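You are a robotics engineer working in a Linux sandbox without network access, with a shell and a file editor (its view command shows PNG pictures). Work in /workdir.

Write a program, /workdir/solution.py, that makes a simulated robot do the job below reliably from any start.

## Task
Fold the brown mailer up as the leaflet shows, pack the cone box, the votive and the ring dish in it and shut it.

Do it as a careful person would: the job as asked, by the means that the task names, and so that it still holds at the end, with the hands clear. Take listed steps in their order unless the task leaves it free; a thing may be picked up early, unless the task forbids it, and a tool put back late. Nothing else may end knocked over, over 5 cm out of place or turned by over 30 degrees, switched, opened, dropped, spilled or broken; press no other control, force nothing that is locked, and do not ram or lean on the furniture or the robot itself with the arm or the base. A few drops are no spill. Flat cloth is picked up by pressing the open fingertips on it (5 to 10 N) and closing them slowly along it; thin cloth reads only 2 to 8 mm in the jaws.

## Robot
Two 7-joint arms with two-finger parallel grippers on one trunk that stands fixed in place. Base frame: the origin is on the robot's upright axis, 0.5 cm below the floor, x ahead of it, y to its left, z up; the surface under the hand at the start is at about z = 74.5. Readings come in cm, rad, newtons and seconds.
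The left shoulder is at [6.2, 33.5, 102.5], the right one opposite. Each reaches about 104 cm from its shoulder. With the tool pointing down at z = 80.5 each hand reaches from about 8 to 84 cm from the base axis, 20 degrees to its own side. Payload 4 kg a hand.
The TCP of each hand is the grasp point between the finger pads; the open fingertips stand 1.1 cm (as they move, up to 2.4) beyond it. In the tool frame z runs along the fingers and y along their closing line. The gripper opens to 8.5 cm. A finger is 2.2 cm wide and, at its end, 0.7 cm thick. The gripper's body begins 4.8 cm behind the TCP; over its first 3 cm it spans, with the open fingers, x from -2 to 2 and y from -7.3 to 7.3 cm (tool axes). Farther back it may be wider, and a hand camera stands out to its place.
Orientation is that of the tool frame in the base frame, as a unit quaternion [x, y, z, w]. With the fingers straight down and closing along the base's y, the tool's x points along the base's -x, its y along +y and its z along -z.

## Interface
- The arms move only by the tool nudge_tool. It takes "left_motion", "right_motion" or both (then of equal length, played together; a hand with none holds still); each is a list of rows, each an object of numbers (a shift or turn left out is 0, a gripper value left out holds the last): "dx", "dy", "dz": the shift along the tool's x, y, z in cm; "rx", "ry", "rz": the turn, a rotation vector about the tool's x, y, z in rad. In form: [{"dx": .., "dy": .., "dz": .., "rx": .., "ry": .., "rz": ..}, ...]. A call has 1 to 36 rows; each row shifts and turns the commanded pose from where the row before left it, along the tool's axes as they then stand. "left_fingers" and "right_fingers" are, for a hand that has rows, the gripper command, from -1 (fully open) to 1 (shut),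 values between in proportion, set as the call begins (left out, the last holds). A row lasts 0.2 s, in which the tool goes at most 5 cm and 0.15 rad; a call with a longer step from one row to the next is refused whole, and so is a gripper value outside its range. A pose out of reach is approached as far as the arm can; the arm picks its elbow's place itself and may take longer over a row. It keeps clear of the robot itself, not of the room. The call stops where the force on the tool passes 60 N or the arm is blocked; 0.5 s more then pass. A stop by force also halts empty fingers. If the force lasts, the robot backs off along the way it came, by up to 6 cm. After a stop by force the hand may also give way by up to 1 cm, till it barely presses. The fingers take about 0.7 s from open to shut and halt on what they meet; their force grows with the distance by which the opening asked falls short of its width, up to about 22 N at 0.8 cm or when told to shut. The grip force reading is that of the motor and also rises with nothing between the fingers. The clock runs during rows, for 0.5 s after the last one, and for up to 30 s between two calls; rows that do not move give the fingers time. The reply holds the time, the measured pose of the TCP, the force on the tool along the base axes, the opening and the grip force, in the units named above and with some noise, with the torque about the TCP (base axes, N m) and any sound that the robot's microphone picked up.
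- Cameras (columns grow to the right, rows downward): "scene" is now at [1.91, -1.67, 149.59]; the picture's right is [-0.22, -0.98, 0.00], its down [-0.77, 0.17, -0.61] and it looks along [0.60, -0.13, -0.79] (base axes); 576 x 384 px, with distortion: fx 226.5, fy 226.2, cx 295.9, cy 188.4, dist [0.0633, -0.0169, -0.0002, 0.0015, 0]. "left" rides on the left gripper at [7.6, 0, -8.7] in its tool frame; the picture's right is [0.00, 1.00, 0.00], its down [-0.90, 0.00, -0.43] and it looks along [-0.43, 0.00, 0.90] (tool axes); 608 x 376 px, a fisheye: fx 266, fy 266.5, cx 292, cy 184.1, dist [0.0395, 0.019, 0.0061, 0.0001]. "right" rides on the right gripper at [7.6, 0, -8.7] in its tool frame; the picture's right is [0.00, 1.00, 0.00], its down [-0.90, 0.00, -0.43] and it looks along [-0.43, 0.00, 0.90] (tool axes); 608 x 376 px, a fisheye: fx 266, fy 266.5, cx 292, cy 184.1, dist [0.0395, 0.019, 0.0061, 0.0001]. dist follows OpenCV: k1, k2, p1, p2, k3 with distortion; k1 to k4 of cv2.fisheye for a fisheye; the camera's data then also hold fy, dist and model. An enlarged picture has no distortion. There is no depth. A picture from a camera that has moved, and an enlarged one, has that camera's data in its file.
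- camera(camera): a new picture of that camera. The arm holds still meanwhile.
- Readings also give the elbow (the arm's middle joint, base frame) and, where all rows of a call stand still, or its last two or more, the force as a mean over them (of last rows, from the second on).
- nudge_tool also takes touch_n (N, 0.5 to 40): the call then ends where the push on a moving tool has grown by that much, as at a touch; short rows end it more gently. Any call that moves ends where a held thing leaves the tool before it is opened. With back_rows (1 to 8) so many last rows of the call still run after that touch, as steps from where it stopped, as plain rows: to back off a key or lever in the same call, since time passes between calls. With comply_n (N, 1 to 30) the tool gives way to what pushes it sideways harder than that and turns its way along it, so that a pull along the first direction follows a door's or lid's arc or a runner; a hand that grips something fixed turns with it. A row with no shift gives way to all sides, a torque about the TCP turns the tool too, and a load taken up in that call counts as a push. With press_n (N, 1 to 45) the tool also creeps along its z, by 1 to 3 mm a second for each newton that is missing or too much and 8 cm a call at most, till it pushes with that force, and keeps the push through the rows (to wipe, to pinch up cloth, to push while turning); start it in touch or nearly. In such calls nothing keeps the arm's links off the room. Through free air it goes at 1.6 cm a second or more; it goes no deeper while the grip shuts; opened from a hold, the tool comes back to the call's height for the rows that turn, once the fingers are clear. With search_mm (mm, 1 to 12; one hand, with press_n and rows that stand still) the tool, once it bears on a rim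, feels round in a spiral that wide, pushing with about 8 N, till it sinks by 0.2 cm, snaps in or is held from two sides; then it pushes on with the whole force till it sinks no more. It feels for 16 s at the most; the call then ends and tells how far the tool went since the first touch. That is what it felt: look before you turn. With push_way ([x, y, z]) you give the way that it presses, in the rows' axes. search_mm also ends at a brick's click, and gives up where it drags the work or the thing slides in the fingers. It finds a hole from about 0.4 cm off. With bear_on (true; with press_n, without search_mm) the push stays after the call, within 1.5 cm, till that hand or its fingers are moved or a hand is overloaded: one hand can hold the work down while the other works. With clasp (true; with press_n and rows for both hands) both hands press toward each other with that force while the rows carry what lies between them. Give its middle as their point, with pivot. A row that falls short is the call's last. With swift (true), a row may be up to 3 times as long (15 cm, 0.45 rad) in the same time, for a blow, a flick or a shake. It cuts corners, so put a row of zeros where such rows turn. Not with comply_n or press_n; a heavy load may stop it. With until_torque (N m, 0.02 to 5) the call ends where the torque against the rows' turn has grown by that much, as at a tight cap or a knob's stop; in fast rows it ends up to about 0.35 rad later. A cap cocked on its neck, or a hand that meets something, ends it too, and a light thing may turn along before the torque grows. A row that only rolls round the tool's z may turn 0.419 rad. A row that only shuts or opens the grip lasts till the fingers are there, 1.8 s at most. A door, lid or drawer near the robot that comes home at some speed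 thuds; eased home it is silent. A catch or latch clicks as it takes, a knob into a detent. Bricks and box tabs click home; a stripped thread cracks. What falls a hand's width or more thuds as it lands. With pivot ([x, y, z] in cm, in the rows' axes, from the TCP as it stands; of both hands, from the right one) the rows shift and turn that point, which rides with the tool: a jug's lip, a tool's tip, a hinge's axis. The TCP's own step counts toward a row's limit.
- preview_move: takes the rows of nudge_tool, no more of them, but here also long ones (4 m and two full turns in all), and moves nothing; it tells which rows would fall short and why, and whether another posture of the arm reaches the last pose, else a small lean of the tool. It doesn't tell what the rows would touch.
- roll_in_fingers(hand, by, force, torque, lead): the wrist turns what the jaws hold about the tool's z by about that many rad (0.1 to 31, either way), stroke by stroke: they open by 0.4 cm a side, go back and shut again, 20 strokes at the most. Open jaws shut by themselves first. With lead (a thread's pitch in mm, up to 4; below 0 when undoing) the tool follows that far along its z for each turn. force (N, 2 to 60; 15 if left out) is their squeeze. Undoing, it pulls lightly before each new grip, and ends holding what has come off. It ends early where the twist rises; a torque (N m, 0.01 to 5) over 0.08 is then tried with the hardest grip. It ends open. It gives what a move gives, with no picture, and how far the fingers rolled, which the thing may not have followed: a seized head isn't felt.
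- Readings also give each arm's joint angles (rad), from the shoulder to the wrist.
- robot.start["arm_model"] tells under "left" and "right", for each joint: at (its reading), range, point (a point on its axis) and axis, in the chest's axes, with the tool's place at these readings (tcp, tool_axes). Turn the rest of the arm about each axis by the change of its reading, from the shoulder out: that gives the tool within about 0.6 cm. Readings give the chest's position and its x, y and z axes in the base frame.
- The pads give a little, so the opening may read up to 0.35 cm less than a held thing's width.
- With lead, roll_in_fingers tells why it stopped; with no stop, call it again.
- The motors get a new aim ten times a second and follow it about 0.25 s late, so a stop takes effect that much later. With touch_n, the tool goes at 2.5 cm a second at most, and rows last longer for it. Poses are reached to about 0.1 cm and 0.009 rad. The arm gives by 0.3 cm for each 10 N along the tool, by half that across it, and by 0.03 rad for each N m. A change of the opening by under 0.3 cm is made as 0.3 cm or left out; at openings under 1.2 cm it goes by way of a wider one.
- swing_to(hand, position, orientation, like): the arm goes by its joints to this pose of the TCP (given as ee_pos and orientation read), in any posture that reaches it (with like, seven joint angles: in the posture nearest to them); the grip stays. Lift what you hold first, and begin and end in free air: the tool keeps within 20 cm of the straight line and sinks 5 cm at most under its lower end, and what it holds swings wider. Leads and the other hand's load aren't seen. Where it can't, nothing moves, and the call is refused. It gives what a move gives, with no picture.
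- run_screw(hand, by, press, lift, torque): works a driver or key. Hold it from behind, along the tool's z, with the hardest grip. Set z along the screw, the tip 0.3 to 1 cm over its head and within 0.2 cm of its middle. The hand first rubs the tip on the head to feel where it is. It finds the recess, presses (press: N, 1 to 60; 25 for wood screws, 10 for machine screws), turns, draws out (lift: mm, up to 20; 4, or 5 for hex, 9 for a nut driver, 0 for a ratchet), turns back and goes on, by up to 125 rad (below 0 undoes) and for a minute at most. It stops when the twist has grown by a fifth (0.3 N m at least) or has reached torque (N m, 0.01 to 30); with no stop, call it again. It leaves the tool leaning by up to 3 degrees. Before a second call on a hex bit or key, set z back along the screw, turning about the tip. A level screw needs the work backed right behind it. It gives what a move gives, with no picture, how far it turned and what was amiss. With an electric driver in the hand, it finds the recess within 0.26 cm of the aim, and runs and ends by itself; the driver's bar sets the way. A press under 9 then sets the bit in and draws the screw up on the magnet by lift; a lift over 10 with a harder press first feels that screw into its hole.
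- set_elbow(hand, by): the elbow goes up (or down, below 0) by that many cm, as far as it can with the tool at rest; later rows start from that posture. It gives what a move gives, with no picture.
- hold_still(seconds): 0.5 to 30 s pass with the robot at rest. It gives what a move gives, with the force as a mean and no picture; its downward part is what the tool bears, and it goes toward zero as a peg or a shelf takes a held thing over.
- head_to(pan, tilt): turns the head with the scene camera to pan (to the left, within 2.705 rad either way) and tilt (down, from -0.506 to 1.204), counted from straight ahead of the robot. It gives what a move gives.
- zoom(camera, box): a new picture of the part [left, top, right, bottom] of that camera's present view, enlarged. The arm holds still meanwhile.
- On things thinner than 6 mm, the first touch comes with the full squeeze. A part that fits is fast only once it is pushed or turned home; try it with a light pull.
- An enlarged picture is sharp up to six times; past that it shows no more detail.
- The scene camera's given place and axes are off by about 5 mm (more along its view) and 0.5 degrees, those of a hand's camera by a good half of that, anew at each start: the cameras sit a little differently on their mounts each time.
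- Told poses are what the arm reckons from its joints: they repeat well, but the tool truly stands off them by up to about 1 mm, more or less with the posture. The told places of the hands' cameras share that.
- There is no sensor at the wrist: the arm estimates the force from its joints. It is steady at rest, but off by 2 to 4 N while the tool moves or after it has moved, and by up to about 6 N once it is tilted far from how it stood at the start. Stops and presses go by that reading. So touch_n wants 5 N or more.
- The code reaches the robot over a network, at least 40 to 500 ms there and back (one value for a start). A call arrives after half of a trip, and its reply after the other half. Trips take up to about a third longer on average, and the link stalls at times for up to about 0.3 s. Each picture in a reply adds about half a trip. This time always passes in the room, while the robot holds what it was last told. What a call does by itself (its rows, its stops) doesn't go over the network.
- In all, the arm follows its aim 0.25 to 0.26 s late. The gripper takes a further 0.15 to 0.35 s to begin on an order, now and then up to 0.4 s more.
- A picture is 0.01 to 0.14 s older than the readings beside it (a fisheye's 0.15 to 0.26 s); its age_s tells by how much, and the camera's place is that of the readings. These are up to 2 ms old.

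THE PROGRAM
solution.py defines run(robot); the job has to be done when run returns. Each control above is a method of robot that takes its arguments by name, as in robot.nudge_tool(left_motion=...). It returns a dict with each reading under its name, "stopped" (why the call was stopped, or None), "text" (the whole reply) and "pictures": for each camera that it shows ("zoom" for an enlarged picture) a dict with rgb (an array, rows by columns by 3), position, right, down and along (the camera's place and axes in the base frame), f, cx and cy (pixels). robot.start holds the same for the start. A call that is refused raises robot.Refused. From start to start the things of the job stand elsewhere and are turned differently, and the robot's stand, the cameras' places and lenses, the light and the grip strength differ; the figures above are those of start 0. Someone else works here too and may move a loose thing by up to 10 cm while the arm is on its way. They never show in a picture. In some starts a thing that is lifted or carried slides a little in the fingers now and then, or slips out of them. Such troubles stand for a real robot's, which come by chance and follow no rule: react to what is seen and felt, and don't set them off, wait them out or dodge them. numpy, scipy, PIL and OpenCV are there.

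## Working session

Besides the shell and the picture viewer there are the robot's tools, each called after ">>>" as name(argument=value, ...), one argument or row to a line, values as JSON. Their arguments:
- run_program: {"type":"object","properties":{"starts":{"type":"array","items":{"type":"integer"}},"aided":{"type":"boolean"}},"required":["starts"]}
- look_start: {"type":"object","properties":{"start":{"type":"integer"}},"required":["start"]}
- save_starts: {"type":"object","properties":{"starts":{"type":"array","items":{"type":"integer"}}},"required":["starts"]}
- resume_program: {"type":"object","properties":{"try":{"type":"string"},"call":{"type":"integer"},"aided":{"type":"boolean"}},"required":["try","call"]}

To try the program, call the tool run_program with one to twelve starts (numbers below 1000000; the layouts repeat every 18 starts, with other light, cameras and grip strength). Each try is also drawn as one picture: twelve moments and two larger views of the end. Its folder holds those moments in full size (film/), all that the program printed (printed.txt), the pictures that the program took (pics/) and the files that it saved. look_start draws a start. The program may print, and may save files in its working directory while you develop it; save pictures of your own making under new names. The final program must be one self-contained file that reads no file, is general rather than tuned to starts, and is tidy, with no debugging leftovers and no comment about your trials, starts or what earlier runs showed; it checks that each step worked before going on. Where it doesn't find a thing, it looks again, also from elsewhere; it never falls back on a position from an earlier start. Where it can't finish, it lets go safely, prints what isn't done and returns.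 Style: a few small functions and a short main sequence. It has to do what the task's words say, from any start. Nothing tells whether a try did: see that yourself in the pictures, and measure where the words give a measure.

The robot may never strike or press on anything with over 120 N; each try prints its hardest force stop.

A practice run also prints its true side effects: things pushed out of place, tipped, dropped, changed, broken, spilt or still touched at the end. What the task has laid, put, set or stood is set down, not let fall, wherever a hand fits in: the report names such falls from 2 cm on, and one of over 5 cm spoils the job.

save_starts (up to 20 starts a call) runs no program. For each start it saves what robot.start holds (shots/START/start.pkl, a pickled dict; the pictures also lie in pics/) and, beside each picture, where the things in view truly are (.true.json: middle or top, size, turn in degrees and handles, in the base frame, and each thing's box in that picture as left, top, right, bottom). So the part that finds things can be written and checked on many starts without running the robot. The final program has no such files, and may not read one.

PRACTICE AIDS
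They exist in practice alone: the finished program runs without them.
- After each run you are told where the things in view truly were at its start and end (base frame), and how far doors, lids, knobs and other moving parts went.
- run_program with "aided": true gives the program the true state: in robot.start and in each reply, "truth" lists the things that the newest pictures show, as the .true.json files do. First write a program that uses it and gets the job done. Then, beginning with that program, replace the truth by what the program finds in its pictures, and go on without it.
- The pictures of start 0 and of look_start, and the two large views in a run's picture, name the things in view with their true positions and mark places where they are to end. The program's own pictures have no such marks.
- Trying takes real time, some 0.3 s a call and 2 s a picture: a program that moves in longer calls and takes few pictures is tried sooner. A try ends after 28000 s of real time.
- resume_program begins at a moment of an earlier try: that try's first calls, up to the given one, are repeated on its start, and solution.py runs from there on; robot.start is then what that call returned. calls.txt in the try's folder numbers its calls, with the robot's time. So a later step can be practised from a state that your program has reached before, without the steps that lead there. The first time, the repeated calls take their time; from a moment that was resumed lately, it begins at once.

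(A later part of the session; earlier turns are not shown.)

View /workdir/tmp/a.png

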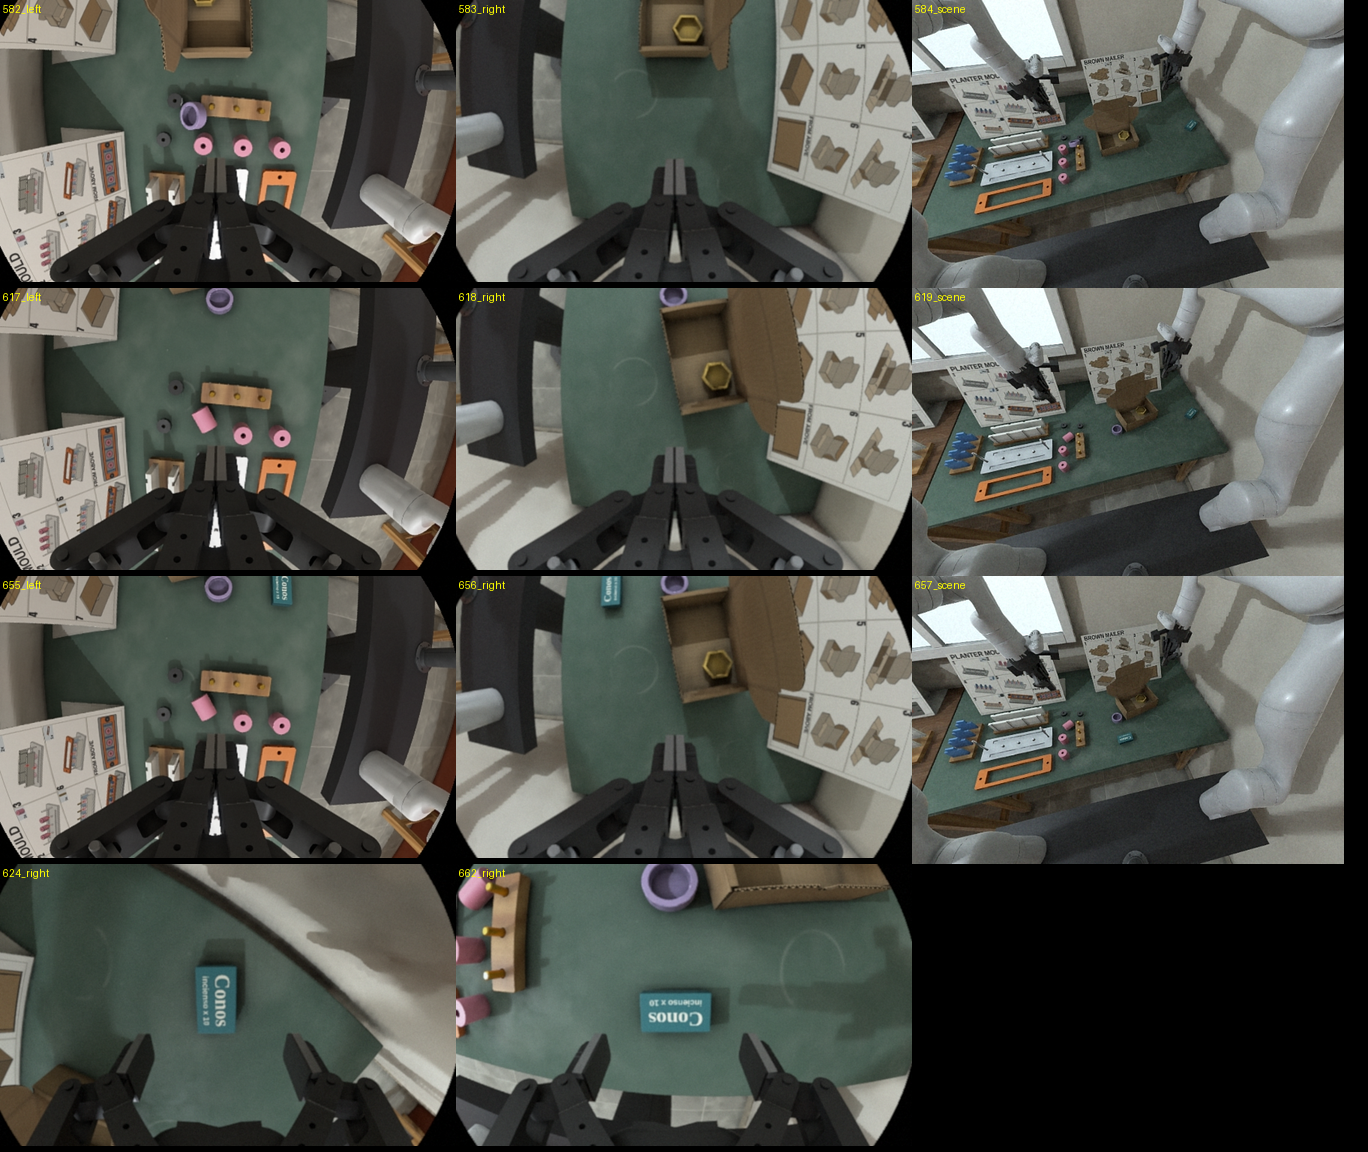

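```bash
cd /workdir && cat dev/core.py
```

```text
import re
from collections import namedtuple
from contextlib import suppress
from itertools import product

import cv2
import numpy as np
from scipy import ndimage
from scipy.spatial.distance import cdist
from scipy.spatial.transform import Rotation

X, Y, Z = np.eye(3)
SIDE = {"left": 1, "right": -1}
OTHER = {"left": "right", "right": "left"}


class Trouble(Exception):
    """A step could not be done."""


# ---------------------------------------------------------------- poses

def vec(*parts):
    return np.array(parts, float)


def turn(axis, degrees):
    """Rotation matrix about an axis of any length."""
    return Rotation.from_rotvec(np.radians(degrees) * np.asarray(axis) / max(np.linalg.norm(axis), 1e-9)).as_matrix()


def heading(way):
    return np.degrees(np.arctan2(way[1], way[0]))


def tool(spin, u=0.0, v=0.0):
    """Fingers down, spun about the vertical, with the wrist leaning toward u and v (degrees)."""
    return turn(np.cross(Z, [u, v, 0]), np.hypot(u, v)) @ turn(Z, spin) @ np.diag([-1.0, 1, -1])


def tip_offset(axes, gap, facing=None):
    """From the TCP to the middle of the fingertips, or to their working edge that faces a given way."""
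    x, y, _ = (0, 0, 0) if facing is None else np.asarray(facing) @ axes
    edge = (1.1 * np.sign(x), 0) if abs(x) > abs(y) else (0, -gap / 2 * np.sign(y))
    return axes @ vec(*edge, np.sqrt(5.75 ** 2 - (gap / 2 - 0.57) ** 2) - 3.31)


def tips_at(point, axes, gap=0.0, facing=None):
    return np.asarray(point, float) - tip_offset(axes, gap, facing), axes


def shifted(pose, way):
    return pose[0] + way, pose[1]


def carried(frame, pose):
    """A pose that is given within a frame, as seen from outside it."""
    return frame[0] + frame[1] @ pose[0], frame[1] @ pose[1]


def in_steps(path, step):
    """Cuts a path into steps that fit a row."""
    way = [path[0]]
    for (p, R), (q, S) in zip(path, path[1:]):
        r = Rotation.from_matrix(R.T @ S).as_rotvec()
        count = 1 + int(max(np.linalg.norm(q - p) / step, np.linalg.norm(r) / 0.14))
        way += [(p + k * (q - p), R @ Rotation.from_rotvec(k * r).as_matrix()) for k in np.arange(1, count + 1) / count]
    return way


def rows(poses):
    """Rows for nudge_tool that lead from each pose to the next."""
    steps = [np.r_[R.T @ (q - p), Rotation.from_matrix(R.T @ S).as_rotvec()] for (p, R), (q, S) in zip(poses, poses[1:])]
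    return [dict(zip(("dx", "dy", "dz", "rx", "ry", "rz"), step.tolist())) for step in steps]


# ---------------------------------------------------------------- arms

class Arm:
    """Kinematics of one arm in the base frame, for many postures at once."""

    HAND = np.array([(0, 0, -22, 4), (0, 0, -13, 4.2), (5, 2.5, -15, 2.8), (5, -2.5, -15, 2.8), (8, 0, -10, 2.2),
                     (-4, 0, -10, 2.3), (0, 4.8, -6, 2.3), (0, -4.8, -6, 2.3), (0, 0, 0, 2.4)])
    RADII = np.r_[[5.5] * 4, [5] * 4, HAND[:, 3]]
    CORNERS = np.r_[1, 2, 3, 4, 3, 2, 2, 2, 0 * HAND[:, 3]]  # how far the joints' housings may stand out of the balls

    def __init__(self, model, chest):
        self.model, self.chest = {key: np.array(value) for key, value in model.items()}, chest

    def shape(self, joints):
        """Points and axes of the joints, and the tool's position and axes."""
        R, t, points, axes = np.tile(np.eye(3), (len(joints), 1, 1)), self.chest, [], []
        for point, axis, angle in zip(self.model["point"], self.model["axis"], (joints - self.model["at"]).T):
            points.append(R @ point + t)
            axes.append(R @ axis)
            R = R @ Rotation.from_rotvec(np.outer(angle, axis)).as_matrix()
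            t = points[-1] - R @ point
        return np.stack(points, 1), np.stack(axes, 1), R @ self.model["tcp"] + t, R @ self.model["tool_axes"].T

    def solve(self, pose, joints, rounds):
        """Moves postures to a pose by the least joint motion, as the robot does; also gives what they miss it by."""
        for _ in range(rounds):
            points, axes, tcp, R = self.shape(joints)
            miss = np.hstack([(pose[0] - tcp) / 30, Rotation.from_matrix(pose[1] @ R.swapaxes(1, 2)).as_rotvec()])
            J = np.concatenate([np.cross(axes, tcp[:, None] - points) / 30, axes], 2)
            step = (J @ np.linalg.solve(J.swapaxes(1, 2) @ J + 1e-4 * np.eye(6), miss[..., None]))[..., 0]
            joints = joints + step / np.maximum(1, np.abs(step).max(1, keepdims=True) / 0.4)
        return joints, np.linalg.norm(miss, axis=1)

    def balls(self, joints):
        """Middles of balls that cover the arm and the hand."""
        points, _, tcp, R = self.shape(joints)
        limbs = [points[:, a] + k * (points[:, a + 2] - points[:, a]) for a in (1, 3) for k in (0.25, 0.5, 0.75, 1)]
        return np.concatenate([np.stack(limbs, 1), tcp[:, None] + self.HAND[:, :3] @ R.swapaxes(1, 2)], 1)

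    def play(self, joints):
        """How far the joints are from their ends, not counting the stretch in which the robot swings the elbow to spare them."""
        low, high = self.model["range"].T
        play = np.minimum(joints - low, high - joints)
        return (play - np.clip(play, 0, (0.35, 0, 0.35, 0, 0.35, 0, 0))).min(1)


class Rig:
    """The robot, driven in the mailer's frame: u toward the lid, v to the left, z up from the table."""

    def __init__(self, robot):
        self.robot, self.state = robot, robot.start
        self.arms = {hand: Arm(robot.start["arm_model"][hand], vec(*robot.start["chest position"])) for hand in SIDE}
        self.origin, self.axes = vec(50, 0, 74.5), np.eye(3)
        self.aim = {hand: self.reading(hand) for hand in SIDE}
        self.holder, self.clicks = None, 0
        self.wall = Y, -100.0
        self.travel = 11.0

    def reading(self, hand):
        return vec(*self.state[hand + "_ee_pos"]), Rotation.from_quat(self.state[hand + "_orientation"]).as_matrix()

    def joints(self, hand):
        return np.array([self.state[hand + "_joint angles"]])

    def to_base(self, pose):
        return carried((self.origin, self.axes), pose)

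    def to_frame(self, pose):
        return self.axes.T @ (pose[0] - self.origin), self.axes.T @ pose[1]

    def pose(self, hand):
        return self.to_frame(self.reading(hand))

    def gap(self, hand):
        return self.state[hand + "_gripper_width"]

    def holds(self, hand, newtons=3.5):
        return self.gap(hand) > 0.12 and self.state[hand + "_grasp_force"] > newtons

    def tip(self, hand, facing=None):
        position, axes = self.pose(hand)
        return position + tip_offset(axes, self.gap(hand), facing)

    def force(self, hand):
        return self.axes.T @ self.state[hand + "_contact_force"]

    def ride(self, hand):
        """From now on the frame goes along with this hand, which holds the mailer."""
        self.holder = hand and (hand, self.tip(hand), self.pose(hand)[1][:, 1])

    def place(self, pose):
        """Sets the frame to the mailer's pose as seen."""
        self.origin, self.axes = pose
        self.ride(self.holder and self.holder[0])

    def take(self, reply):
        self.state = reply
        self.clicks += reply["text"].count("click")
        if self.holder:
            hand, tip, across = self.holder
            self.axes = self.axes @ turn(Z, np.degrees(np.arcsin(np.cross(across, self.pose(hand)[1][:, 1])[2])))
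            self.origin[:2] += (self.axes @ (self.tip(hand) - tip))[:2]

    def go(self, hand, path, step, **options):
        """Runs a hand through poses and gives why it stopped early; card that flicks past the fingers or jolts the holder doesn't count."""
        path = [self.to_base(pose) for pose in path]
        for _ in range(20):
            way = in_steps([self.aim[hand], *path], step)
            self.take(self.robot.nudge_tool(**{hand + "_motion": rows(way[:37])}, **options))
            why = "out of reach" if "out of reach" in self.state["text"] else self.state["stopped"]
            hitch = re.search(rf"row (\d+).*(left the tool|{OTHER[hand]} hand.: the force)", self.state["text"])
            self.aim[hand] = self.reading(hand) if why else way[:37][-1]
            path = way[int(hitch[1]) if hitch else 37:]
            if hitch and self.holder and "force" in hitch[2]:
                self.bear(self.holder[0], 35)
            if not hitch and (why or not path):
                break
        return why

    def move(self, hand, *path, step=4.5, **options):
        why = self.go(hand, path, step, **options)
        if why == "out of reach" or why and np.linalg.norm(self.pose(hand)[0] - path[-1][0]) > 1:
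            raise Trouble(f"the {hand} hand was stopped: {why}")

    def touch(self, hand, way, newtons=5.0, step=0.12):
        """Feels along `way`; tells whether the hand met something."""
        return "force" in (self.go(hand, [shifted(self.to_frame(self.aim[hand]), way)], step, touch_n=newtons) or "")

    def shift(self, hand, way, **options):
        self.move(hand, shifted(self.to_frame(self.aim[hand]), way), **options)

    def rise(self, hand):
        """Draws the hand straight up until its fingertips are at the travelling height."""
        if self.tip(hand)[2] < self.travel - 0.5:
            self.move(hand, self.above(self.pose(hand)))

    def grip(self, hand, gap):
        self.take(self.robot.nudge_tool(**{hand + "_motion": [{"dz": 0.0}], hand + "_fingers": max(-1.0, float(1 - gap / 4.25))}))

    def squeeze(self, hand, first, last, enough):
        """Closes in small steps from one opening toward another; tells whether it was enough."""
        for gap in np.arange(first, last, -0.32):
            self.grip(hand, gap)
            if enough():
                return True
        return False

    def shut(self, hand):
        """Shuts the fingers, anew where they stall short of their force; tells whether they hold something."""
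        self.grip(hand, 0)
        for _ in range(2):
            if self.state[hand + "_grasp_force"] < 14.5:
                self.grip(hand, self.gap(hand) + 1)
                self.grip(hand, 0)
        return self.holds(hand)

    def pinch(self, hand):
        if not self.shut(hand):
            raise Trouble(f"the {hand} hand missed the card")

    def press(self, hand, newtons):
        """Pushes down in small steps until the hand feels this force."""
        for _ in range(16):
            if np.linalg.norm(self.force(hand)) < newtons:
                self.go(hand, [shifted(self.to_frame(self.aim[hand]), -0.3 * Z)], 0.2)

    def bear(self, hand, newtons):
        """Presses down and keeps doing so; the frame then goes along with this hand."""
        down = self.aim[hand][1].T @ -Z
        self.take(self.robot.nudge_tool(**{hand + "_motion": [{"dz": 0.0}] * 4}, press_n=newtons, bear_on=True, push_way=down.tolist()))
        self.aim[hand] = self.reading(hand)[0] - 0.04 * newtons * Z, self.aim[hand][1]
        self.ride(hand)

    def wait(self, seconds):
        self.take(self.robot.hold_still(seconds=seconds))

    def room(self, hand, joints):
        """How far postures keep from the wall, the trunk and shoulder, the other arm, the joints' ends and full stretch (cm)."""
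        arm, other = self.arms[hand], OTHER[hand]
        balls, others = arm.balls(joints), self.arms[other].balls(self.joints(other))[0]
        (x, y, z), shoulder = balls.transpose(2, 0, 1), arm.model["point"][0]
        gaps = [balls @ self.wall[0] - self.wall[1] - Arm.CORNERS, np.hypot(x + 2, y) - 8, np.maximum(x - 14, z - 90),
                np.where(Arm.RADII < 5, np.hypot(x - shoulder[0], y - shoulder[1]) - 9, np.inf),
                (cdist(balls.reshape(-1, 3), others) - Arm.RADII).min(1).reshape(x.shape) - 1]
        return np.min([(np.min(gaps, 0) - Arm.RADII).min(1), 25 * arm.play(joints), 12 * joints[:, 3] ** 2 - 1], 0)

    def follow(self, hand, path, joints):
        """The room and the wrist's bend at each step, as rows lead postures down to a path, along it and up again."""
        rooms, bends = [], []
        for pose in in_steps([self.above(path[0]), *path, self.above(path[-1])], 4.0):
            joints, miss = self.arms[hand].solve(self.to_base(pose), joints, 2)
            rooms.append(np.minimum(self.room(hand, joints), np.where(miss < 0.05, np.inf, -2 * np.tanh(5 * miss))))
            bends.append(np.abs(joints[:, 5]))
        return rooms, bends

    def route(self, hand, path, stoop=0.0):
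        """The postures by which to swing to a path so that the arm has most room there and along it, and that room."""
        arm, now, here, there = self.arms[hand], self.joints(hand), self.reading(hand)[0], self.to_base(self.above(path[0]))
        aim = -SIDE[hand] * np.radians(heading(there[0] - arm.model["point"][1]))
        seeds = vec(aim, 0.6, 0, 1.5, 0, 0.8, 0) + np.random.default_rng(0).uniform(-1, 1, (150, 7)) * (1.2, 0.6, 1.5, 0.5, 2, 1, 3)
        joints = (arm.solve(there, np.vstack([now, seeds]), 25)[0] + np.pi) % (2 * np.pi) - np.pi
        change, route, (rooms, bends) = joints - now, [], self.follow(hand, path, joints)
        for k in np.arange(1, 13) / 12:
            level, (position, axes) = here[2] + k * (there[0][2] - here[2]), arm.shape(now + k * change)[2:]
            between, miss = arm.solve((np.maximum(position, (-np.inf, -np.inf, level)), axes), now + k * change, 3)
            sound = (miss < 0.02) & (arm.balls(between)[..., 2].min(1) > level - 1) & (np.abs(joints[:, 1]) >= stoop)
            rooms.append(np.where(sound, self.room(hand, between) + max(0, 3 - self.room(hand, now)[0]), -20))
            route.append(between)
        cost = np.abs(joints[:, 2] + 0.2) + 0.3 * np.abs(change[:, :6]).max(1) + (joints[:, 5] < 0)
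        cramp = np.interp(rooms, [-20, -0.2, 0, 2, 7], [99, 20, 7, 2, 0])
        best = np.argmin(cost + cramp.max(0) + cramp.mean(0) + np.interp(np.min(bends, 0), [0, 0.3], [8, 0]))
        stride = 12 // min(4, 1 + int(np.abs(change[best, :6]).max() / 0.5))
        return np.array(route)[stride - 1::stride, best], np.min(rooms, 0)[best]

    def roomy(self, hand, paths, ample=1.0):
        """The first of several paths that leaves the arm ample room, else the best of them."""
        rooms = []
        while len(rooms) < len(paths) and max(rooms, default=0) < ample:
            rooms.append(self.route(hand, paths[len(rooms)])[1])
        return paths[np.argmax(rooms)]

    def above(self, pose):
        return shifted(pose, max(0.0, self.travel - pose[0][2] - tip_offset(pose[1], 0)[2]) * Z)

    def swing(self, hand, route):
        """Goes through postures by the joints, or by rows where the robot finds no such way."""
        for joints, position, axes in zip(route, *self.arms[hand].shape(route)[2:]):
            try:
                self.take(self.robot.swing_to(hand=hand, position=position.tolist(), like=joints.tolist(),
                                              orientation=Rotation.from_matrix(axes).as_quat().tolist()))
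            except self.robot.Refused:
                turns = self.arms[hand].shape(np.linspace(self.joints(hand)[0], joints, 8))[3]
                self.move(hand, *map(self.to_frame, zip(np.linspace(self.reading(hand)[0], position, 8), turns)))
            self.aim[hand] = self.reading(hand)
            if "left the tool" not in (self.state["stopped"] or "left the tool"):
                raise Trouble(f"the {hand} arm was stopped: {self.state['stopped']}")

    def unwind(self, hand):
        """Brings an arm whose shoulder is bent over backward into the usual posture."""
        now = self.joints(hand)[0]
        if now[1] < 0:
            self.swing(hand, np.linspace(now, [0.1, 0.1, 0, 1.7, 0, 1.35, now[6]], 4)[1:])

    def reach(self, hand, gap, *path):
        """Brings the hand over the work to the first pose of a path, in a posture that suits the rest of it."""
        self.rise(hand)
        if abs(self.gap(hand) - gap) > 0.15:
            self.grip(hand, gap)
        for stoop in (0, 0.08):  # with the upper arm bolt upright, a swing may end in another posture than asked
            route, room = self.route(hand, path, stoop)
            log('   room %.1f' % room, len(route), route[-1], 'STOOP' if stoop else '')
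            if room < -3:
                raise Trouble(f"the {hand} arm has no room for its next move")
            self.swing(hand, route)
            if abs(route[-1][1]) > 0.08 or np.min(self.follow(hand, path, self.joints(hand))[0]) > min(0, room - 1):
                break
        self.move(hand, self.above(path[0]), path[0])
```

```bash
cd /workdir && cat dev/see.py; cat dev/t18.py dev/t16.py dev/b
```

```text
# ---------------------------------------------------------------- seeing

CAMERAS = "left", "right", "scene"
CARD, TEAL, PURPLE, YELLOW = (0.35, -0.15), (-0.35, 0.12), (0.29, 0.36), (0.38, -0.54)


def mirrored(*half):
    return np.array([(u, -v) for u, v in half] + list(half[::-1]))


def regular(corners, radius):
    angles = np.arange(corners) * 2 * np.pi / corners
    return radius * np.c_[np.cos(angles), np.sin(angles)]


Shape = namedtuple("Shape", "name outline height tint symmetry")
BLANK = Shape("flat mailer", mirrored(
    (-12.3, 1), (-12.3, 9.2), (-12, 12.4), (-10.6, 14.85), (-6.4, 14.85), (-6.4, 15.7), (-5.97, 15.7), (-5.68, 22.2),
    (5.68, 22.2), (5.97, 15.7), (6.4, 15.7), (6.4, 14.85), (10.6, 14.85), (12, 12.4), (12.35, 8.5), (13.2, 10.3),
    (14.8, 11.9), (17.6, 13.6), (21.75, 13.6), (23.65, 8.5), (24.3, 7.95), (28.6, 7.95), (29.8, 6.8)), 0.3, CARD, 360)
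RIGHT_SIDE = Shape("right side", BLANK.outline[4:12], 0.3, CARD, 360)
BOX = Shape("mailer", mirrored((-6.35, 9.73), (6.35, 9.73)), 6.4, CARD, 180)
CONE_BOX = Shape("cone box", mirrored((-2, 3.5), (2, 3.5)), 2.0, TEAL, 180)
VOTIVE = Shape("votive", regular(24, 2.7), 2.2, PURPLE, 30)
RING_DISH = Shape("ring dish", regular(6, 3.1), 1.8, YELLOW, 60)


def tints(picture):
    """Per pixel: the logarithms of red and of blue over green, which shadows leave alone."""
    logs = np.log(cv2.GaussianBlur(np.float32(picture["rgb"]), (0, 0), 0.9) + 4)
    return logs[..., [0, 2]] - logs[..., [1]]


def table_tint(picture):
    """How a camera renders the table, which is the greenest large area in view."""
    pixels = tints(picture).reshape(-1, 2)
    tint = np.median(pixels[pixels @ (2, 1) <= np.percentile(pixels @ (2, 1), 7)], 0)
    for _ in range(3):
        tint = np.median(pixels[np.linalg.norm(pixels - tint, axis=1) < 0.1], 0)
    return tint


class View:
    """A picture as tints less the table's, and its camera with a corrected mount."""

    def __init__(self, camera, picture, mount, table):
        self.camera, self.picture, self.mount, self.tints = camera, picture, mount, tints(picture) - table

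    def place(self):
        axes = np.array([self.picture[key] for key in ("right", "down", "along")]).T
        return self.picture["position"] + axes @ self.mount[:3], axes @ Rotation.from_rotvec(self.mount[3:]).as_matrix()

    def pixels(self, points):
        lens, (position, axes) = self.picture, self.place()
        seen = (points - position) @ axes
        flat = seen[..., :2] / np.maximum(seen[..., 2:], 1e-3)
        radius, k = np.linalg.norm(flat, axis=-1, keepdims=True) + 1e-9, np.r_[lens.get("dist", ()), np.zeros(4)]
        if lens.get("model") == "fisheye":
            flat = flat * np.arctan(radius) / radius * np.polyval([*k[3::-1], 1], np.arctan(radius) ** 2)
        else:
            flat = flat * np.polyval([*k[1::-1], 1], np.minimum(radius, 1.6) ** 2)
        return flat * (lens["f"], lens.get("fy", lens["f"])) + (lens["cx"], lens["cy"])

    def shows(self, points, tint):
        """Per point: near 1 where the picture has this tint, near -1 where it shows the table, else 0."""
        where = np.moveaxis(self.pixels(points), -1, 0)[::-1]
        red, blue = (ndimage.map_coordinates(self.tints[..., i], where, order=1, cval=9) for i in (0, 1))
        size = np.hypot(*tint)
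        along, off = (red * tint[0] + blue * tint[1]) / size, (red * tint[1] - blue * tint[0]) / size
        return np.clip(4 * along / size - 2, -1, 1) * ((np.abs(off) < 0.11) & (along > -0.14) & (along < 2.5 * size))


def placed(outline, pose):
    return pose[0] + np.c_[outline, np.zeros(len(outline))] @ pose[1].T


def grid(cell, z):
    """Points all over the area that the arms reach."""
    x, y = np.mgrid[5:115:cell, -80:80:cell]
    return np.dstack([x, y, 0 * x + z])


def search(views, shape, middle, radius=100.0):
    """The rough pose of a thing on the table round a point, and how well it matches there."""
    cell, lettering = (1.0, 1) if shape is BLANK else (0.45, 5)
    points = grid(cell, middle[2])
    top = sum(ndimage.grey_closing(view.shows(points + 0.7 * shape.height * Z, shape.tint), lettering) for view in views)
    half, found = int(np.linalg.norm(shape.outline, axis=1).max() / cell) + 6, []
    for yaw in range(-shape.symmetry // 2, shape.symmetry // 2, 3):
        corners = placed(shape.outline / cell, (half, turn(Z, yaw)))[:, 1::-1]
        inside = cv2.fillPoly(np.zeros((2 * half + 1,) * 2, np.float32), [np.int32(corners.round())], 1)
        around = cv2.dilate(inside, np.ones((11, 11))) - cv2.dilate(inside, np.ones((3, 3)))
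        within, without = (cv2.filter2D(np.float32(top.clip(-1, 1)), -1, mask / mask.sum()) for mask in (inside, around))
        match = within * (1 - without) / 2 * (np.linalg.norm(points - middle, axis=2) < radius)
        found.append((match.max(), match.argmax(), yaw))
    score, index, yaw = max(found)
    return (points.reshape(-1, 3)[index], turn(Z, yaw)), score


def edges(view, shape, pose, span):
    """Points of a thing's outline that the view shows against the table, the way that they are off, and how far."""
    corners = placed(shape.outline, pose)
    sides = [(a, b - a, int(np.linalg.norm(b - a) / 0.4)) for a, b in zip(corners, np.roll(corners, -1, 0))]
    points = np.array([a + (i + 0.5) / count * side for a, side, count in sides for i in range(count)])
    along = np.array([side / np.linalg.norm(side) for _, side, count in sides for _ in range(count)])
    out, eye = np.cross(along, Z), view.place()[0]
    points[np.sum((points - eye) * out, 1) > 0, 2] += shape.height
    steps = np.arange(-span - 0.5, span + 0.5, 0.04)
    profiles = view.shows(points[:, None] + steps[:, None] * out[:, None], shape.tint)
    contrast = ndimage.correlate1d(profiles, np.sign(np.arange(12, -13, -1)) / 24, mode="constant")
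    normals = np.cross(points - eye, along)
    normals /= np.linalg.norm(normals, axis=1, keepdims=True)
    clear = contrast.max(1) > 0.6
    return points[clear], normals[clear], (steps[contrast.argmax(1)] * np.sum(normals * out, 1))[clear]


class Eyes:
    """The three cameras."""

    def __init__(self, robot):
        self.robot, self.mounts = robot, np.zeros((3, 6))
        self.tables = {camera: table_tint(robot.start["pictures"][camera]) for camera in CAMERAS}
        self.first = [self.view(camera, robot.start["pictures"][camera]) for camera in CAMERAS]

    def view(self, camera, picture):
        return View(camera, picture, self.mounts[CAMERAS.index(camera)], self.tables[camera])

    def look(self, *cameras):
        return [self.view(camera, self.robot.camera(camera=camera)["pictures"][camera]) for camera in cameras or CAMERAS]

    def fit(self, views, shape, pose, mounts=False):
        """Refines a pose by the outline, on request also the cameras' mounts; counts the points that agree."""
        doubt = np.r_[10, 10, 1, mounts * np.kron([1, 1, 2], [0.25] * 3 + [0.004] * 3)]
        for span in (2, 1.2, 0.6, 0.6):
            lines, offs = [], []
            for view in views:
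                (points, normals, off), (eye, axes) = edges(view, shape, pose, span), view.place()
                by_mount = np.kron(np.array(CAMERAS) == view.camera, np.c_[normals @ axes, np.cross(points - eye, normals) @ axes])
                lines += [np.c_[normals[:, :2], np.cross(points - pose[0], normals)[:, 2], -by_mount] * doubt]
                offs += [off]
            lines, offs, step = np.vstack(lines), np.concatenate(offs), np.zeros(len(doubt))
            for scale in np.geomspace(span, 0.12, 6):
                weighted = lines.T / (1 + ((offs - lines @ step) / scale) ** 2)
                step = np.linalg.solve(weighted @ lines + 0.3 * np.eye(len(doubt)), weighted @ offs)
            change = step * doubt
            pose = pose[0] + vec(*change[:2], 0), turn(Z, np.degrees(change[2])) @ pose[1]
            self.mounts += change[3:].reshape(3, 6)
        return pose, np.sum(np.abs(offs - lines @ step) < 0.15)

    def best_fit(self, views, shape, guesses):
        return max((self.fit(views, shape, guess) for guess in guesses), key=lambda fit: fit[1])[0]


def bare(views, points):
    """Per point: whether any view shows the bare table there, and none the cone box, which is of a like colour."""
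    return (np.min([view.shows(points, CARD) for view in views], 0) < -0.9) & (np.max([view.shows(points, TEAL) for view in views], 0) < 0.9)


def find_wall(views, table):
    """The room's wall as normal and offset: it runs along the table's right edge."""
    points = grid(0.5, table)
    green, found = points[ndimage.binary_opening(bare(views, points), iterations=6)], []
    for yaw in range(-45, 46):
        distance = green @ turn(Z, yaw)[:, 1]
        found.append((np.sum(np.exp((distance.min() - distance) / 1.5)), yaw, distance.min()))
    _, yaw, offset = max(found)
    return turn(Z, yaw)[:, 1], offset - 1

def trial(g):
    s = g.robot
    eyes = Eyes.__new__(Eyes); eyes.robot, eyes.mounts = g.robot, np.zeros((3, 6))
    eyes.tables = TABLES; eyes.mounts[:] = MOUNTS
    g.origin, g.axes = vec(53.4, -3.8, 74.05), turn(Z, 1); g.travel = 27; g.wall = WALL
    s.camera(camera='scene'); log(s.T['ring dish'])
    global GOODS
    if not s.T['ring dish'].get('tilt'): GOODS = (without_rim(GOODS[0]), *GOODS[1:])
    GOODS = (GOODS[0], without_rim(GOODS[1]), GOODS[2]) if BOTH else GOODS
    pack(g, eyes); shot(g)
    log('END', *[f'{a}={b}' for a, b in g.robot.shown.items()])
BOTH = 0
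TABLES= {'left': [-0.18297290802001953, -0.11458635330200195], 'right': [-0.20952606201171875, -0.10938501358032227], 'scene': [-0.21976208686828613, -0.10431289672851562]}
MOUNTS= [[-0.0783, -0.2662, 0.1181, 0.0041, -0.0061, 0.0087], [0.0968, 0.1826, -0.0718, -0.0004, -0.0005, -0.0023], [-0.4276, 0.084, 1.7648, 0.0011, 0.0002, -0.0009]]
WALL=vec(*[-0.2419218955996677, 0.9702957262759965, 0.0]),-51.027291

def trial(g):
    s = g.robot
    print(' | '.join(l for l in s.start['text'].split('\n') if not l.startswith(('truth', 'chest', 'head', 'left_or', 'right_or', 'left_tor', 'right_tor', 'left_el', 'right_el')))[:900])
    for c in CAMERAS: s.camera(camera=c)
    m = s.T['brown mailer']; g.origin, g.axes = vec(*m['centre']), turn(Z, m['yaw'] + 90)
    print(g.origin, m['yaw'] + 90, *[f"{h} tip {g.tip(h)} z {g.pose(h)[1][:, 2]} y {g.pose(h)[1][:, 1]}" for h in SIDE])
    print({''.join(w[0] for w in n[13:].split()): round(t['now']) for n, t in sorted(s.T.items()) if 'now' in t})
    shot(g)
#!/bin/bash
# b trial [first call number]
cd /workdir; { cat dev/core.py dev/see.py dev/fold.py dev/pack.py dev/main.py dev/spy.py dev/$1.py 2>/dev/null; echo; echo "N0=${2:-0}"; } > solution.py; python3 -m py_compile solution.py
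```

```bash
cd /workdir && grep -h "^ *[0-9.]* *  box\|  box " runs/10[13]_*/printed.txt | awk '{print $NF}' | sort -n | awk '{a[NR]=$1} END{print NR, a[1],a[2],a[3],a[4],a[5],a[int(NR/10)],a[int(NR/2)],a[NR]}'; grep -h "close look" runs/10[13]_*/printed.txt | sed 's/.*\] *[-0-9.e]* \([0-9]*\) planned.*/\1/' | sort -n | tr '\n' ' '; echo; cat dev/off.py; cat dev/spy.py; dev/b t16 1
```

```text
0        

# offline helpers: exec(open('/workdir/dev/off.py').read())
import json,glob,os,sys
from PIL import Image
src=''.join(open(f'/workdir/dev/{n}.py').read() for n in ('core','see','fold','pack','main'))
def log(*a): pass
exec(src)
np.set_printoptions(precision=2,suppress=True,linewidth=200)
def pic(run,start,name):
    d=f'/workdir/runs/{run:03d}_start{start}/pics/'
    f=glob.glob(d+name+'*.json')[0]
    j=json.load(open(f)); p={k:(np.array(v,float) if isinstance(v,list) and k in('position','right','down','along') else v) for k,v in j.items()}
    p['rgb']=np.array(Image.open(f[:-5]+'.png').convert('RGB')); p['cam']=f[:-5].split('_')[-1]
    if 'f' not in p: p['f']=p['fx']
    return p
def eyes_of(run,start):
    class R: pass
    R.start={'pictures':{c:pic(run,start,'000_'+c) for c in CAMERAS}}
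    e=Eyes(R); e.get=lambda *ns:[e.view(p['cam'],p) for p in (pic(run,start,f'{n:03d}') for n in ns)]
    return e
def tcp_of(p):
    a=np.array([p[k] for k in('right','down','along')]).T
    t=np.array([[0,1,0],[-.9,0,-.43],[-.43,0,.9]]).T; t/=np.linalg.norm(t,axis=0)
    R=a@t.T; return p['position']-R@vec(7.6,0,-8.7),R
ARM_MODEL={'left': {'at': [0.35064, 0.42167, -0.35605, 1.3467, 0.14504, 1.39871, 2.43945], 'range': [[-3.05433, 3.05433], [-2.19911, 2.19911], [-3.05433, 3.05433], [0.03491, 2.53073], [-3.05433, 3.05433], [-2.04204, 2.04204], [-3.05433, 3.05433]], 'point': [[6.0, 33.0, -12.84], [6.18, 33.5, 0.0], [14.49, 31.15, 19.2], [22.18, 27.7, 38.48], [37.45, 13.93, 35.0], [45.41, 7.17, 33.19], [45.39, 7.15, 16.44]], 'axis': [[0.0, 0.0, -1.0], [0.3435, 0.9391, 0.0], [0.3844, -0.1406, 0.9124], [0.6207, 0.771, -0.1427], [0.7517, -0.6369, -0.1712], [0.6464, 0.763, -0.0003], [-0.0003, -0.0002, -1.0]], 'slides': [False, False, False, False, False, False, False], 'tcp': [45.39, 7.15, 2.24], 'tool_axes': [[-1.0, 0.0007, 0.0003], [0.0007, 1.0, -0.0002], [-0.0003, -0.0002, -1.0]]}, 'right': {'at': [0.63862, 0.41801, 1.27444, 1.50325, -0.39811, 1.51599, -2.50961], 'range': [[-3.05433, 3.05433], [-2.19911, 2.19911], [-3.05433, 3.05433], [0.03491, 2.53073], [-3.05433, 3.05433], [-2.04204, 2.04204], [-3.05433, 3.05433]], 'point': [[6.0, -33.0, -12.84], [6.32, -33.43, 0.0], [13.56, -28.85, 19.23], [20.75, -23.28, 38.2], [37.86, -35.12, 36.77], [46.39, -41.37, 36.17], [46.37, -41.35, 19.43]], 'axis': [[0.0, 0.0, 1.0], [-0.5961, 0.8029, 0.0], [-0.326, -0.242, -0.9139], [0.5277, 0.7555, -0.3883], [-0.8046, 0.5911, 0.0567], [0.592, 0.8059, -0.0013], [0.0023, 0.0, 1.0]], 'slides': [False, False, False, False, False, False, False], 'tcp': [46.33, -41.35, 5.22], 'tool_axes': [[-1.0, 0.0016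, 0.0023], [0.0016, 1.0, 0.0], [-0.0023, 0.0, -1.0]]}}
import sys, time, traceback, json
np.set_printoptions(precision=2, suppress=True, linewidth=200)
LOG = open('log.txt', 'w'); JL = open('joints.txt', 'w')
def log(*a): print(*a, file=LOG, flush=True)
def f1(v, n=1): return ','.join(f'{x:.{n}f}'.replace('-0.0','0.0') if n==1 else f'{x:.{n}f}' for x in v)
class Spy:
    def __init__(s, robot, n=0):
        s._r = robot; s.start = dict(robot.start); s.start.setdefault('arm_model', ARM_MODEL); s.Refused = robot.Refused; s.n = n; s.rig = None
        s.T = {t['name']: t for t in s.start.get('truth') or []}; s.shown = {}; s.at = {}; s.scene = s.start['pictures'].get('scene')
        if 'left_ee_pos' not in s.start: s.start.update(s.hold_still(seconds=0.5))
    def __getattr__(s, name):
        def call(**k):
            fr = [f for f in traceback.extract_stack() if f.name not in ('call','move','go','squeeze','touch','shift','grip','bear','wait','swing','rise','reach','<lambda>')][-1]
            try: r = getattr(s._r, name)(**k)
            except s.Refused as e:
                log('REFUSED', name, fr.name, str(e)[:300]); raise
            s.n += 1
            now = {t['name']: t for t in r.get('truth') or []}; s.T.update(now)
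            if 'left_ee_pos' in r and s.rig:
                g = s.rig; old = g.state; g.state = r
                hs = [h for h in SIDE if h + '_motion' in k or k.get('hand') == h] or list(SIDE)
                A = {''.join(w[0] for w in n[13:].split()): round(t['now'], 1 if n.endswith('lid') and t['now'] > 85 else None) for n, t in sorted(now.items()) if 'now' in t}
                m = now.get('brown mailer')
                if m: A['M'] = f1(np.round(g.axes.T @ (np.array(m['centre']) - g.origin) * 4) / 4) + f"y{round(m['yaw'] + 90 - np.degrees(np.arctan2(g.axes[1,0], g.axes[0,0])))}t{m['tilt']}"
                for nm in ('votive', 'ring dish', 'cone box'):
                    if nm in now and np.linalg.norm(np.array(now[nm]['centre']) - s.at.setdefault(nm, np.array(now[nm]['centre']))) > 0.5: s.at[nm] = np.array(now[nm]['centre']); A[nm[:4]] = f1(g.axes.T @ (s.at[nm] - g.origin)) + f"t{now[nm].get('tilt')}"
                ch = {a: b for a, b in A.items() if s.shown.get(a, 0) != b}; s.shown.update(A)
                tag = {'nudge_tool': 'T' if 'touch_n' in k else 'P' if 'press_n' in k else 'G' if any(h + '_fingers' in k for h in SIDE) else '', 'swing_to': 'S', 'hold_still': 'W'}.get(name, name)
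                log(f"{s.n} {fr.name} {tag}", *[f"{h[0]}[{f1(g.tip(h))}]w{g.gap(h):.2f}/{r[h+'_grasp_force']:.0f} F[{f1(g.force(h),0)}]" for h in hs], *[f'{a}={b}' for a, b in ch.items()])
                print(s.n, fr.name, tag, *[f"{h[0]} {f1(r[h+'_joint angles'],2)} e {f1(r[h+'_elbow'],0)}" for h in SIDE], file=JL, flush=True)
                g.state = old
                extra = [l for l in r['text'].split('\n') if not l.startswith(('time_s', 'left_', 'right_', 'chest', 'head', 'left joints', 'right joints', 'truth', 'stops so far', 'hardest press')) and 'changed by as much' not in l and 'mean' not in l]
                if extra: log('   !', ' | '.join(extra)[:220])
            return r
        return call
def true_frame(g):
    T = g.robot.T; m = T['brown mailer']; c = np.array(m['centre'], float); a = m['yaw'] + 90
    g.origin = vec(c[0], c[1], T['votive']['foot_top_z'][0] if not g.origin[2] else g.origin[2]); g.axes = turn(Z, a)
def begin(robot, n=0):
    spy = Spy(robot, n); g = Rig(spy); spy.rig = g
    if spy.T: true_frame(g)
    return g
def shot(g, at=(0, 0, 3), half=20):
    s = g.robot
    if s.scene is None: s.scene = s.camera(camera='scene')['pictures']['scene']
    c = s.scene; d = g.origin + g.axes @ np.array(at, float) - c['position']; zc = d @ c['along']
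    x, y, w = c['cx'] + c['f'] * (d @ c['right']) / zc, c['cy'] + c['f'] * (d @ c['down']) / zc, c['f'] * half / zc
    s.zoom(camera='scene', box=[int(x - w), int(y - w / 1.5), int(x + w), int(y + w / 1.5)])
_run, _init = run, Rig.__init__
def _i(s, robot):
    _init(s, robot); robot.rig = s
    if robot.T and N0 == 0: s.true = vec(*robot.T['brown mailer']['centre']), turn(Z, robot.T['brown mailer']['yaw'] + 90)
Rig.__init__ = _i
def _t(s, text): Exception.__init__(s, text); log('Trouble:', text, '/'.join(f.name for f in traceback.extract_stack()[-6:-1]))
Trouble.__init__ = _t
def run(robot):
    g = begin(robot, N0)
    try: trial(g)
    except Exception: log('Error', traceback.format_exc()[-700:])
```

>>> resume_program(
  try="112_start326",
  call=558,
  aided=true,
)

```text
start 326: the program ran to its end; ended at 1156 s after 5 calls; force stops 0; side effects: gang core3 tipped; gang core3 was pushed out of place; order votive is still touched; picture: runs/113_start326/film.png
truly, at the start (base frame, cm): brown mailer middle [39.8, -21.0, 74.4], turned -97.0 degrees; cone box middle [55.8, -46.1, 75.3], turned 127.0 degrees; brown mailer inside top [40.2, -21.1, 74.6], turned -97.0 degrees; votive middle [68.1, 9.2, 75.4], turned 174.0 degrees; ring dish middle [70.2, -41.7, 75.2], turned -87.0 degrees; brown mailer right inner wall middle [37.6, -40.3, 74.4], turned to 0.0 degrees (shut 90.0, open 0.0); brown mailer right wall top middle [38.0, -37.0, 74.4], turned to 0.0 degrees (shut 90.0, open 0.0); brown mailer right outer wall middle [38.4, -33.6, 74.4], turned to 0.0 degrees (shut 90.0, open 0.0); brown mailer right front ear middle [29.4, -31.9, 74.4], turned to -0.0 degrees (shut 90.0, open 0.0); brown mailer left inner wall middle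 [42.0, -1.8, 74.4], turned to 0.0 degrees (shut 90.0, open 0.0); brown mailer left wall top middle [41.7, -5.1, 74.4], turned to 0.0 degrees (shut 90.0, open 0.0); brown mailer left outer wall middle [41.3, -8.5, 74.4], turned to 0.0 degrees (shut 90.0, open 0.0); brown mailer left front ear middle [32.2, -8.1, 74.4], turned to -0.0 degrees (shut 90.0, open 0.0); brown mailer right back ear middle [47.4, -34.0, 74.4], turned to 0.0 degrees (shut 90.0, open 0.0); brown mailer left back ear middle [50.2, -10.2, 74.4], turned to 0.0 degrees (shut 90.0, open 0.0); drain pin middle [43.6, 15.3, 77.1], turned -88.0 degrees
truly, at the end (base frame, cm): brown mailer middle [53.9, -4.1, 74.4], turned -84.0 degrees; cone box middle [55.8, -46.1, 75.3], turned 127.0 degrees; brown mailer inside top [54.3, -4.0, 74.6], turned -84.0 degrees; votive middle [56.6, 17.9, 76.8], turned 43.0 degrees; ring dish middle [56.9, -8.0, 75.5], turned -55.0 degrees; drain pin middle [53.0, 15.6, 77.1], turned -88.0 degrees; planter core middle [54.2, 22.7, 77.0], turned 80.0 degrees; thumb nut middle [60.6, 15.1, 75.2], turned 87.0 degrees; drain pin middle [48.2, 15.5, 77.1], turned -87.0 degrees; pin block middle [48.2, 15.5, 75.4], turned -89.0 degrees; thumb nut middle [62.6, 23.4, 75.2], turned 92.0 degrees; planter core middle [46.1, 22.9, 76.5], turned 92.0 degrees; brown mailer left back ear middle [56.5, 5.5, 77.4], turned to 89.5 degrees (shut 90.0, open 0.0); brown mailer left outer wall middle [53.0, 5.5, 77.5], turned to 89.5 degrees (shut 90.0, open 0.0); brown mailer left lid wing middle [59.3, 7.2, 86.6], turned to 0.0 degrees (shut 90.0, open 0.0); brown mailer left wall top middle [53.0, 5.2, 80.5], turned to 92.6 degrees (shut 90.0, open 0.0)
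truly, parts that move: brown mailer right inner wall turns from 90 (shut) to 0 (open) degrees: 0 at the start, 0 to 118.2 on the way, 93.3 at the end; brown mailer right wall top turns from 90 (shut) to 0 (open) degrees: 0 at the start, 0 to 90.8 on the way, 86 at the end; brown mailer right outer wall turns from 90 (shut) to 0 (open) degrees: 0 at the start, 0 to 90.4 on the way, 89.5 at the end; brown mailer right front ear turns from 90 (shut) to 0 (open) degrees: -0 at the start, -5.9 to 150.3 on the way, 89.5 at the end; brown mailer left inner wall turns from 90 (shut) to 0 (open) degrees: 0 at the start, 0 to 110.6 on the way, 86.8 at the end; brown mailer left wall top turns from 90 (shut) to 0 (open) degrees: 0 at the start, 0 to 93.8 on the way, 92.6 at the end; brown mailer left outer wall turns from 90 (shut) to 0 (open) degrees: 0 at the start, 0 to 90.4 on the way, 89.5 at the end; brown mailer left front ear turns from 90 (shut) to 0 (open) degrees: -0 at the start, -5.9 to 149.6 on the way, 89.5 at the end
time_s: 1155.7 | left_ee_pos: [55.91, 17.86, 79.98] | left_contact_force: [2.1, -1.9, -1.0] | left_mean force: [2.12, -1.93, -1.12] | left_gripper_width: 5.05 | left_grasp_force: 17.8 | left_joint angles: [0.024, 0.812, -0.651, 2.14, 1.991, 0.791, -2.3] | right_ee_pos: [55.98, -26.58, 105.56] | right_contact_force: [-0.3, -0.4, -0.5] | right_mean force: [-0.3, -0.31, -0.41] | right_gripper_width: 0.0 | right_grasp_force: 20.4 | right_joint angles: [-0.122, 0.492, -0.211, 1.211, -0.11, 1.456, 1.621] | left joints allow a turn about the tool's z of: [6.283, -1.396]
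[53.9 -4.1 74.4] 6.0 left tip [ 5.52 21.6   3.88] z [ 0.59 -0.01 -0.81] y [-0.05 -1.   -0.02] right tip [ -0.28 -22.08  28.8 ] z [ 0.    0.21 -0.98] y [ 1. -0.  0.]
{'lbe': 90, 'llw': 0, 'low': 90, 'lwt': 93}
```

```bash
cd /workdir && grep -h "^  box " runs/10[13]_*/log.txt runs/09[3-9]_*/log.txt 2>/dev/null | awk '{print $NF}' | sort -n | awk '{a[NR]=$1} END{print NR, a[1],a[2],a[3],a[4],a[5],a[int(NR/10)],a[int(NR/2)],a[NR]}'; grep -h "close look" runs/10[13]_*/log.txt | sed 's/.*\] *[-0-9.e]* \([0-9]*\) planned.*/\1/' | sort -n | tr '\n' ' '; echo; grep -h "inside" runs/10[13]_*/log.txt | awk '{print $2,$NF}' | sort | tr '\n' ';'; echo; grep -h -A3 "close look" runs/10[13]_*/log.txt | grep " pick T" | sed 's/.*,\([-0-9.]*\)\]w\([0-9]\).*/\2:\1/' | sort | uniq -c | tr '\n' ' '; echo;  grep -h " put T" runs/10[13]_*/log.txt | sed 's/.*,\([-0-9.]*\)\]w\([0-9]\).*/\2:\1/' | sort | uniq -c | tr '\n' ' '
```

```text
149 102 107 110 112 113 120 160 215
16 16 17 17 18 18 18 18 18 18 19 19 19 19 19 19 19 19 19 19 20 20 20 21 22 23 23 23 23 23 23 24 24 27 27 27 27 27 28 28 29 30 30 30 30 31 31 31 32 35 38 42 52 52 52 52 52 52 52 52 52 52 52 52 52 52 52 53 53 54 54 54 54 54 54 
cone 0.00;cone 0.00;cone 0.41;cone 0.43;cone 0.43;cone 0.44;cone 0.44;cone 0.45;cone 0.46;cone 0.46;cone 0.46;cone 0.46;cone 0.47;cone 0.48;cone 0.48;cone 0.48;cone 0.49;cone 0.49;cone 0.49;cone 0.51;cone 0.51;cone 0.51;cone 0.53;ring 0.01;ring 0.01;ring 0.02;ring 0.02;ring 0.02;ring 0.03;ring 0.03;ring 0.06;ring 0.06;ring 0.11;ring 0.47;ring 0.47;ring 0.48;ring 0.48;ring 0.48;ring 0.49;ring 0.49;ring 0.50;ring 0.50;ring 0.50;ring 0.50;ring 0.50;ring 0.50;ring 0.50;ring 0.51;ring 0.51;ring 0.51;ring 0.52;ring 0.52;ring 0.62;ring 0.62;votive 0.44;votive 0.44;votive 0.45;votive 0.46;votive 0.46;votive 0.46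;votive 0.46;votive 0.46;votive 0.46;votive 0.47;votive 0.48;votive 0.48;votive 0.48;votive 0.48;votive 0.48;votive 0.48;votive 0.48;votive 0.48;votive 0.48;votive 0.49;votive 0.49;
      1 2:1.0       2 2:1.1       5 2:1.2      27 2:1.3       4 2:1.4       3 2:1.5       2 2:1.6       3 8:1.0      13 8:1.1       5 8:1.2       1 8:1.9       1 8:2.0       3 8:2.1 
      1 0:1.5       6 0:1.6       6 0:1.7       1 0:1.8       1 0:1.9       3 0:2.0       2 0:2.1       1 0:2.2       1 0:2.3      12 1:1.6       4 1:1.7       2 1:1.8       1 1:1.9       1 1:2.1       1 3:0.9       3 5:1.2       4 6:0.8      12 6:0.9       3 6:1.0       1 6:1.3       2 6:1.4 
```

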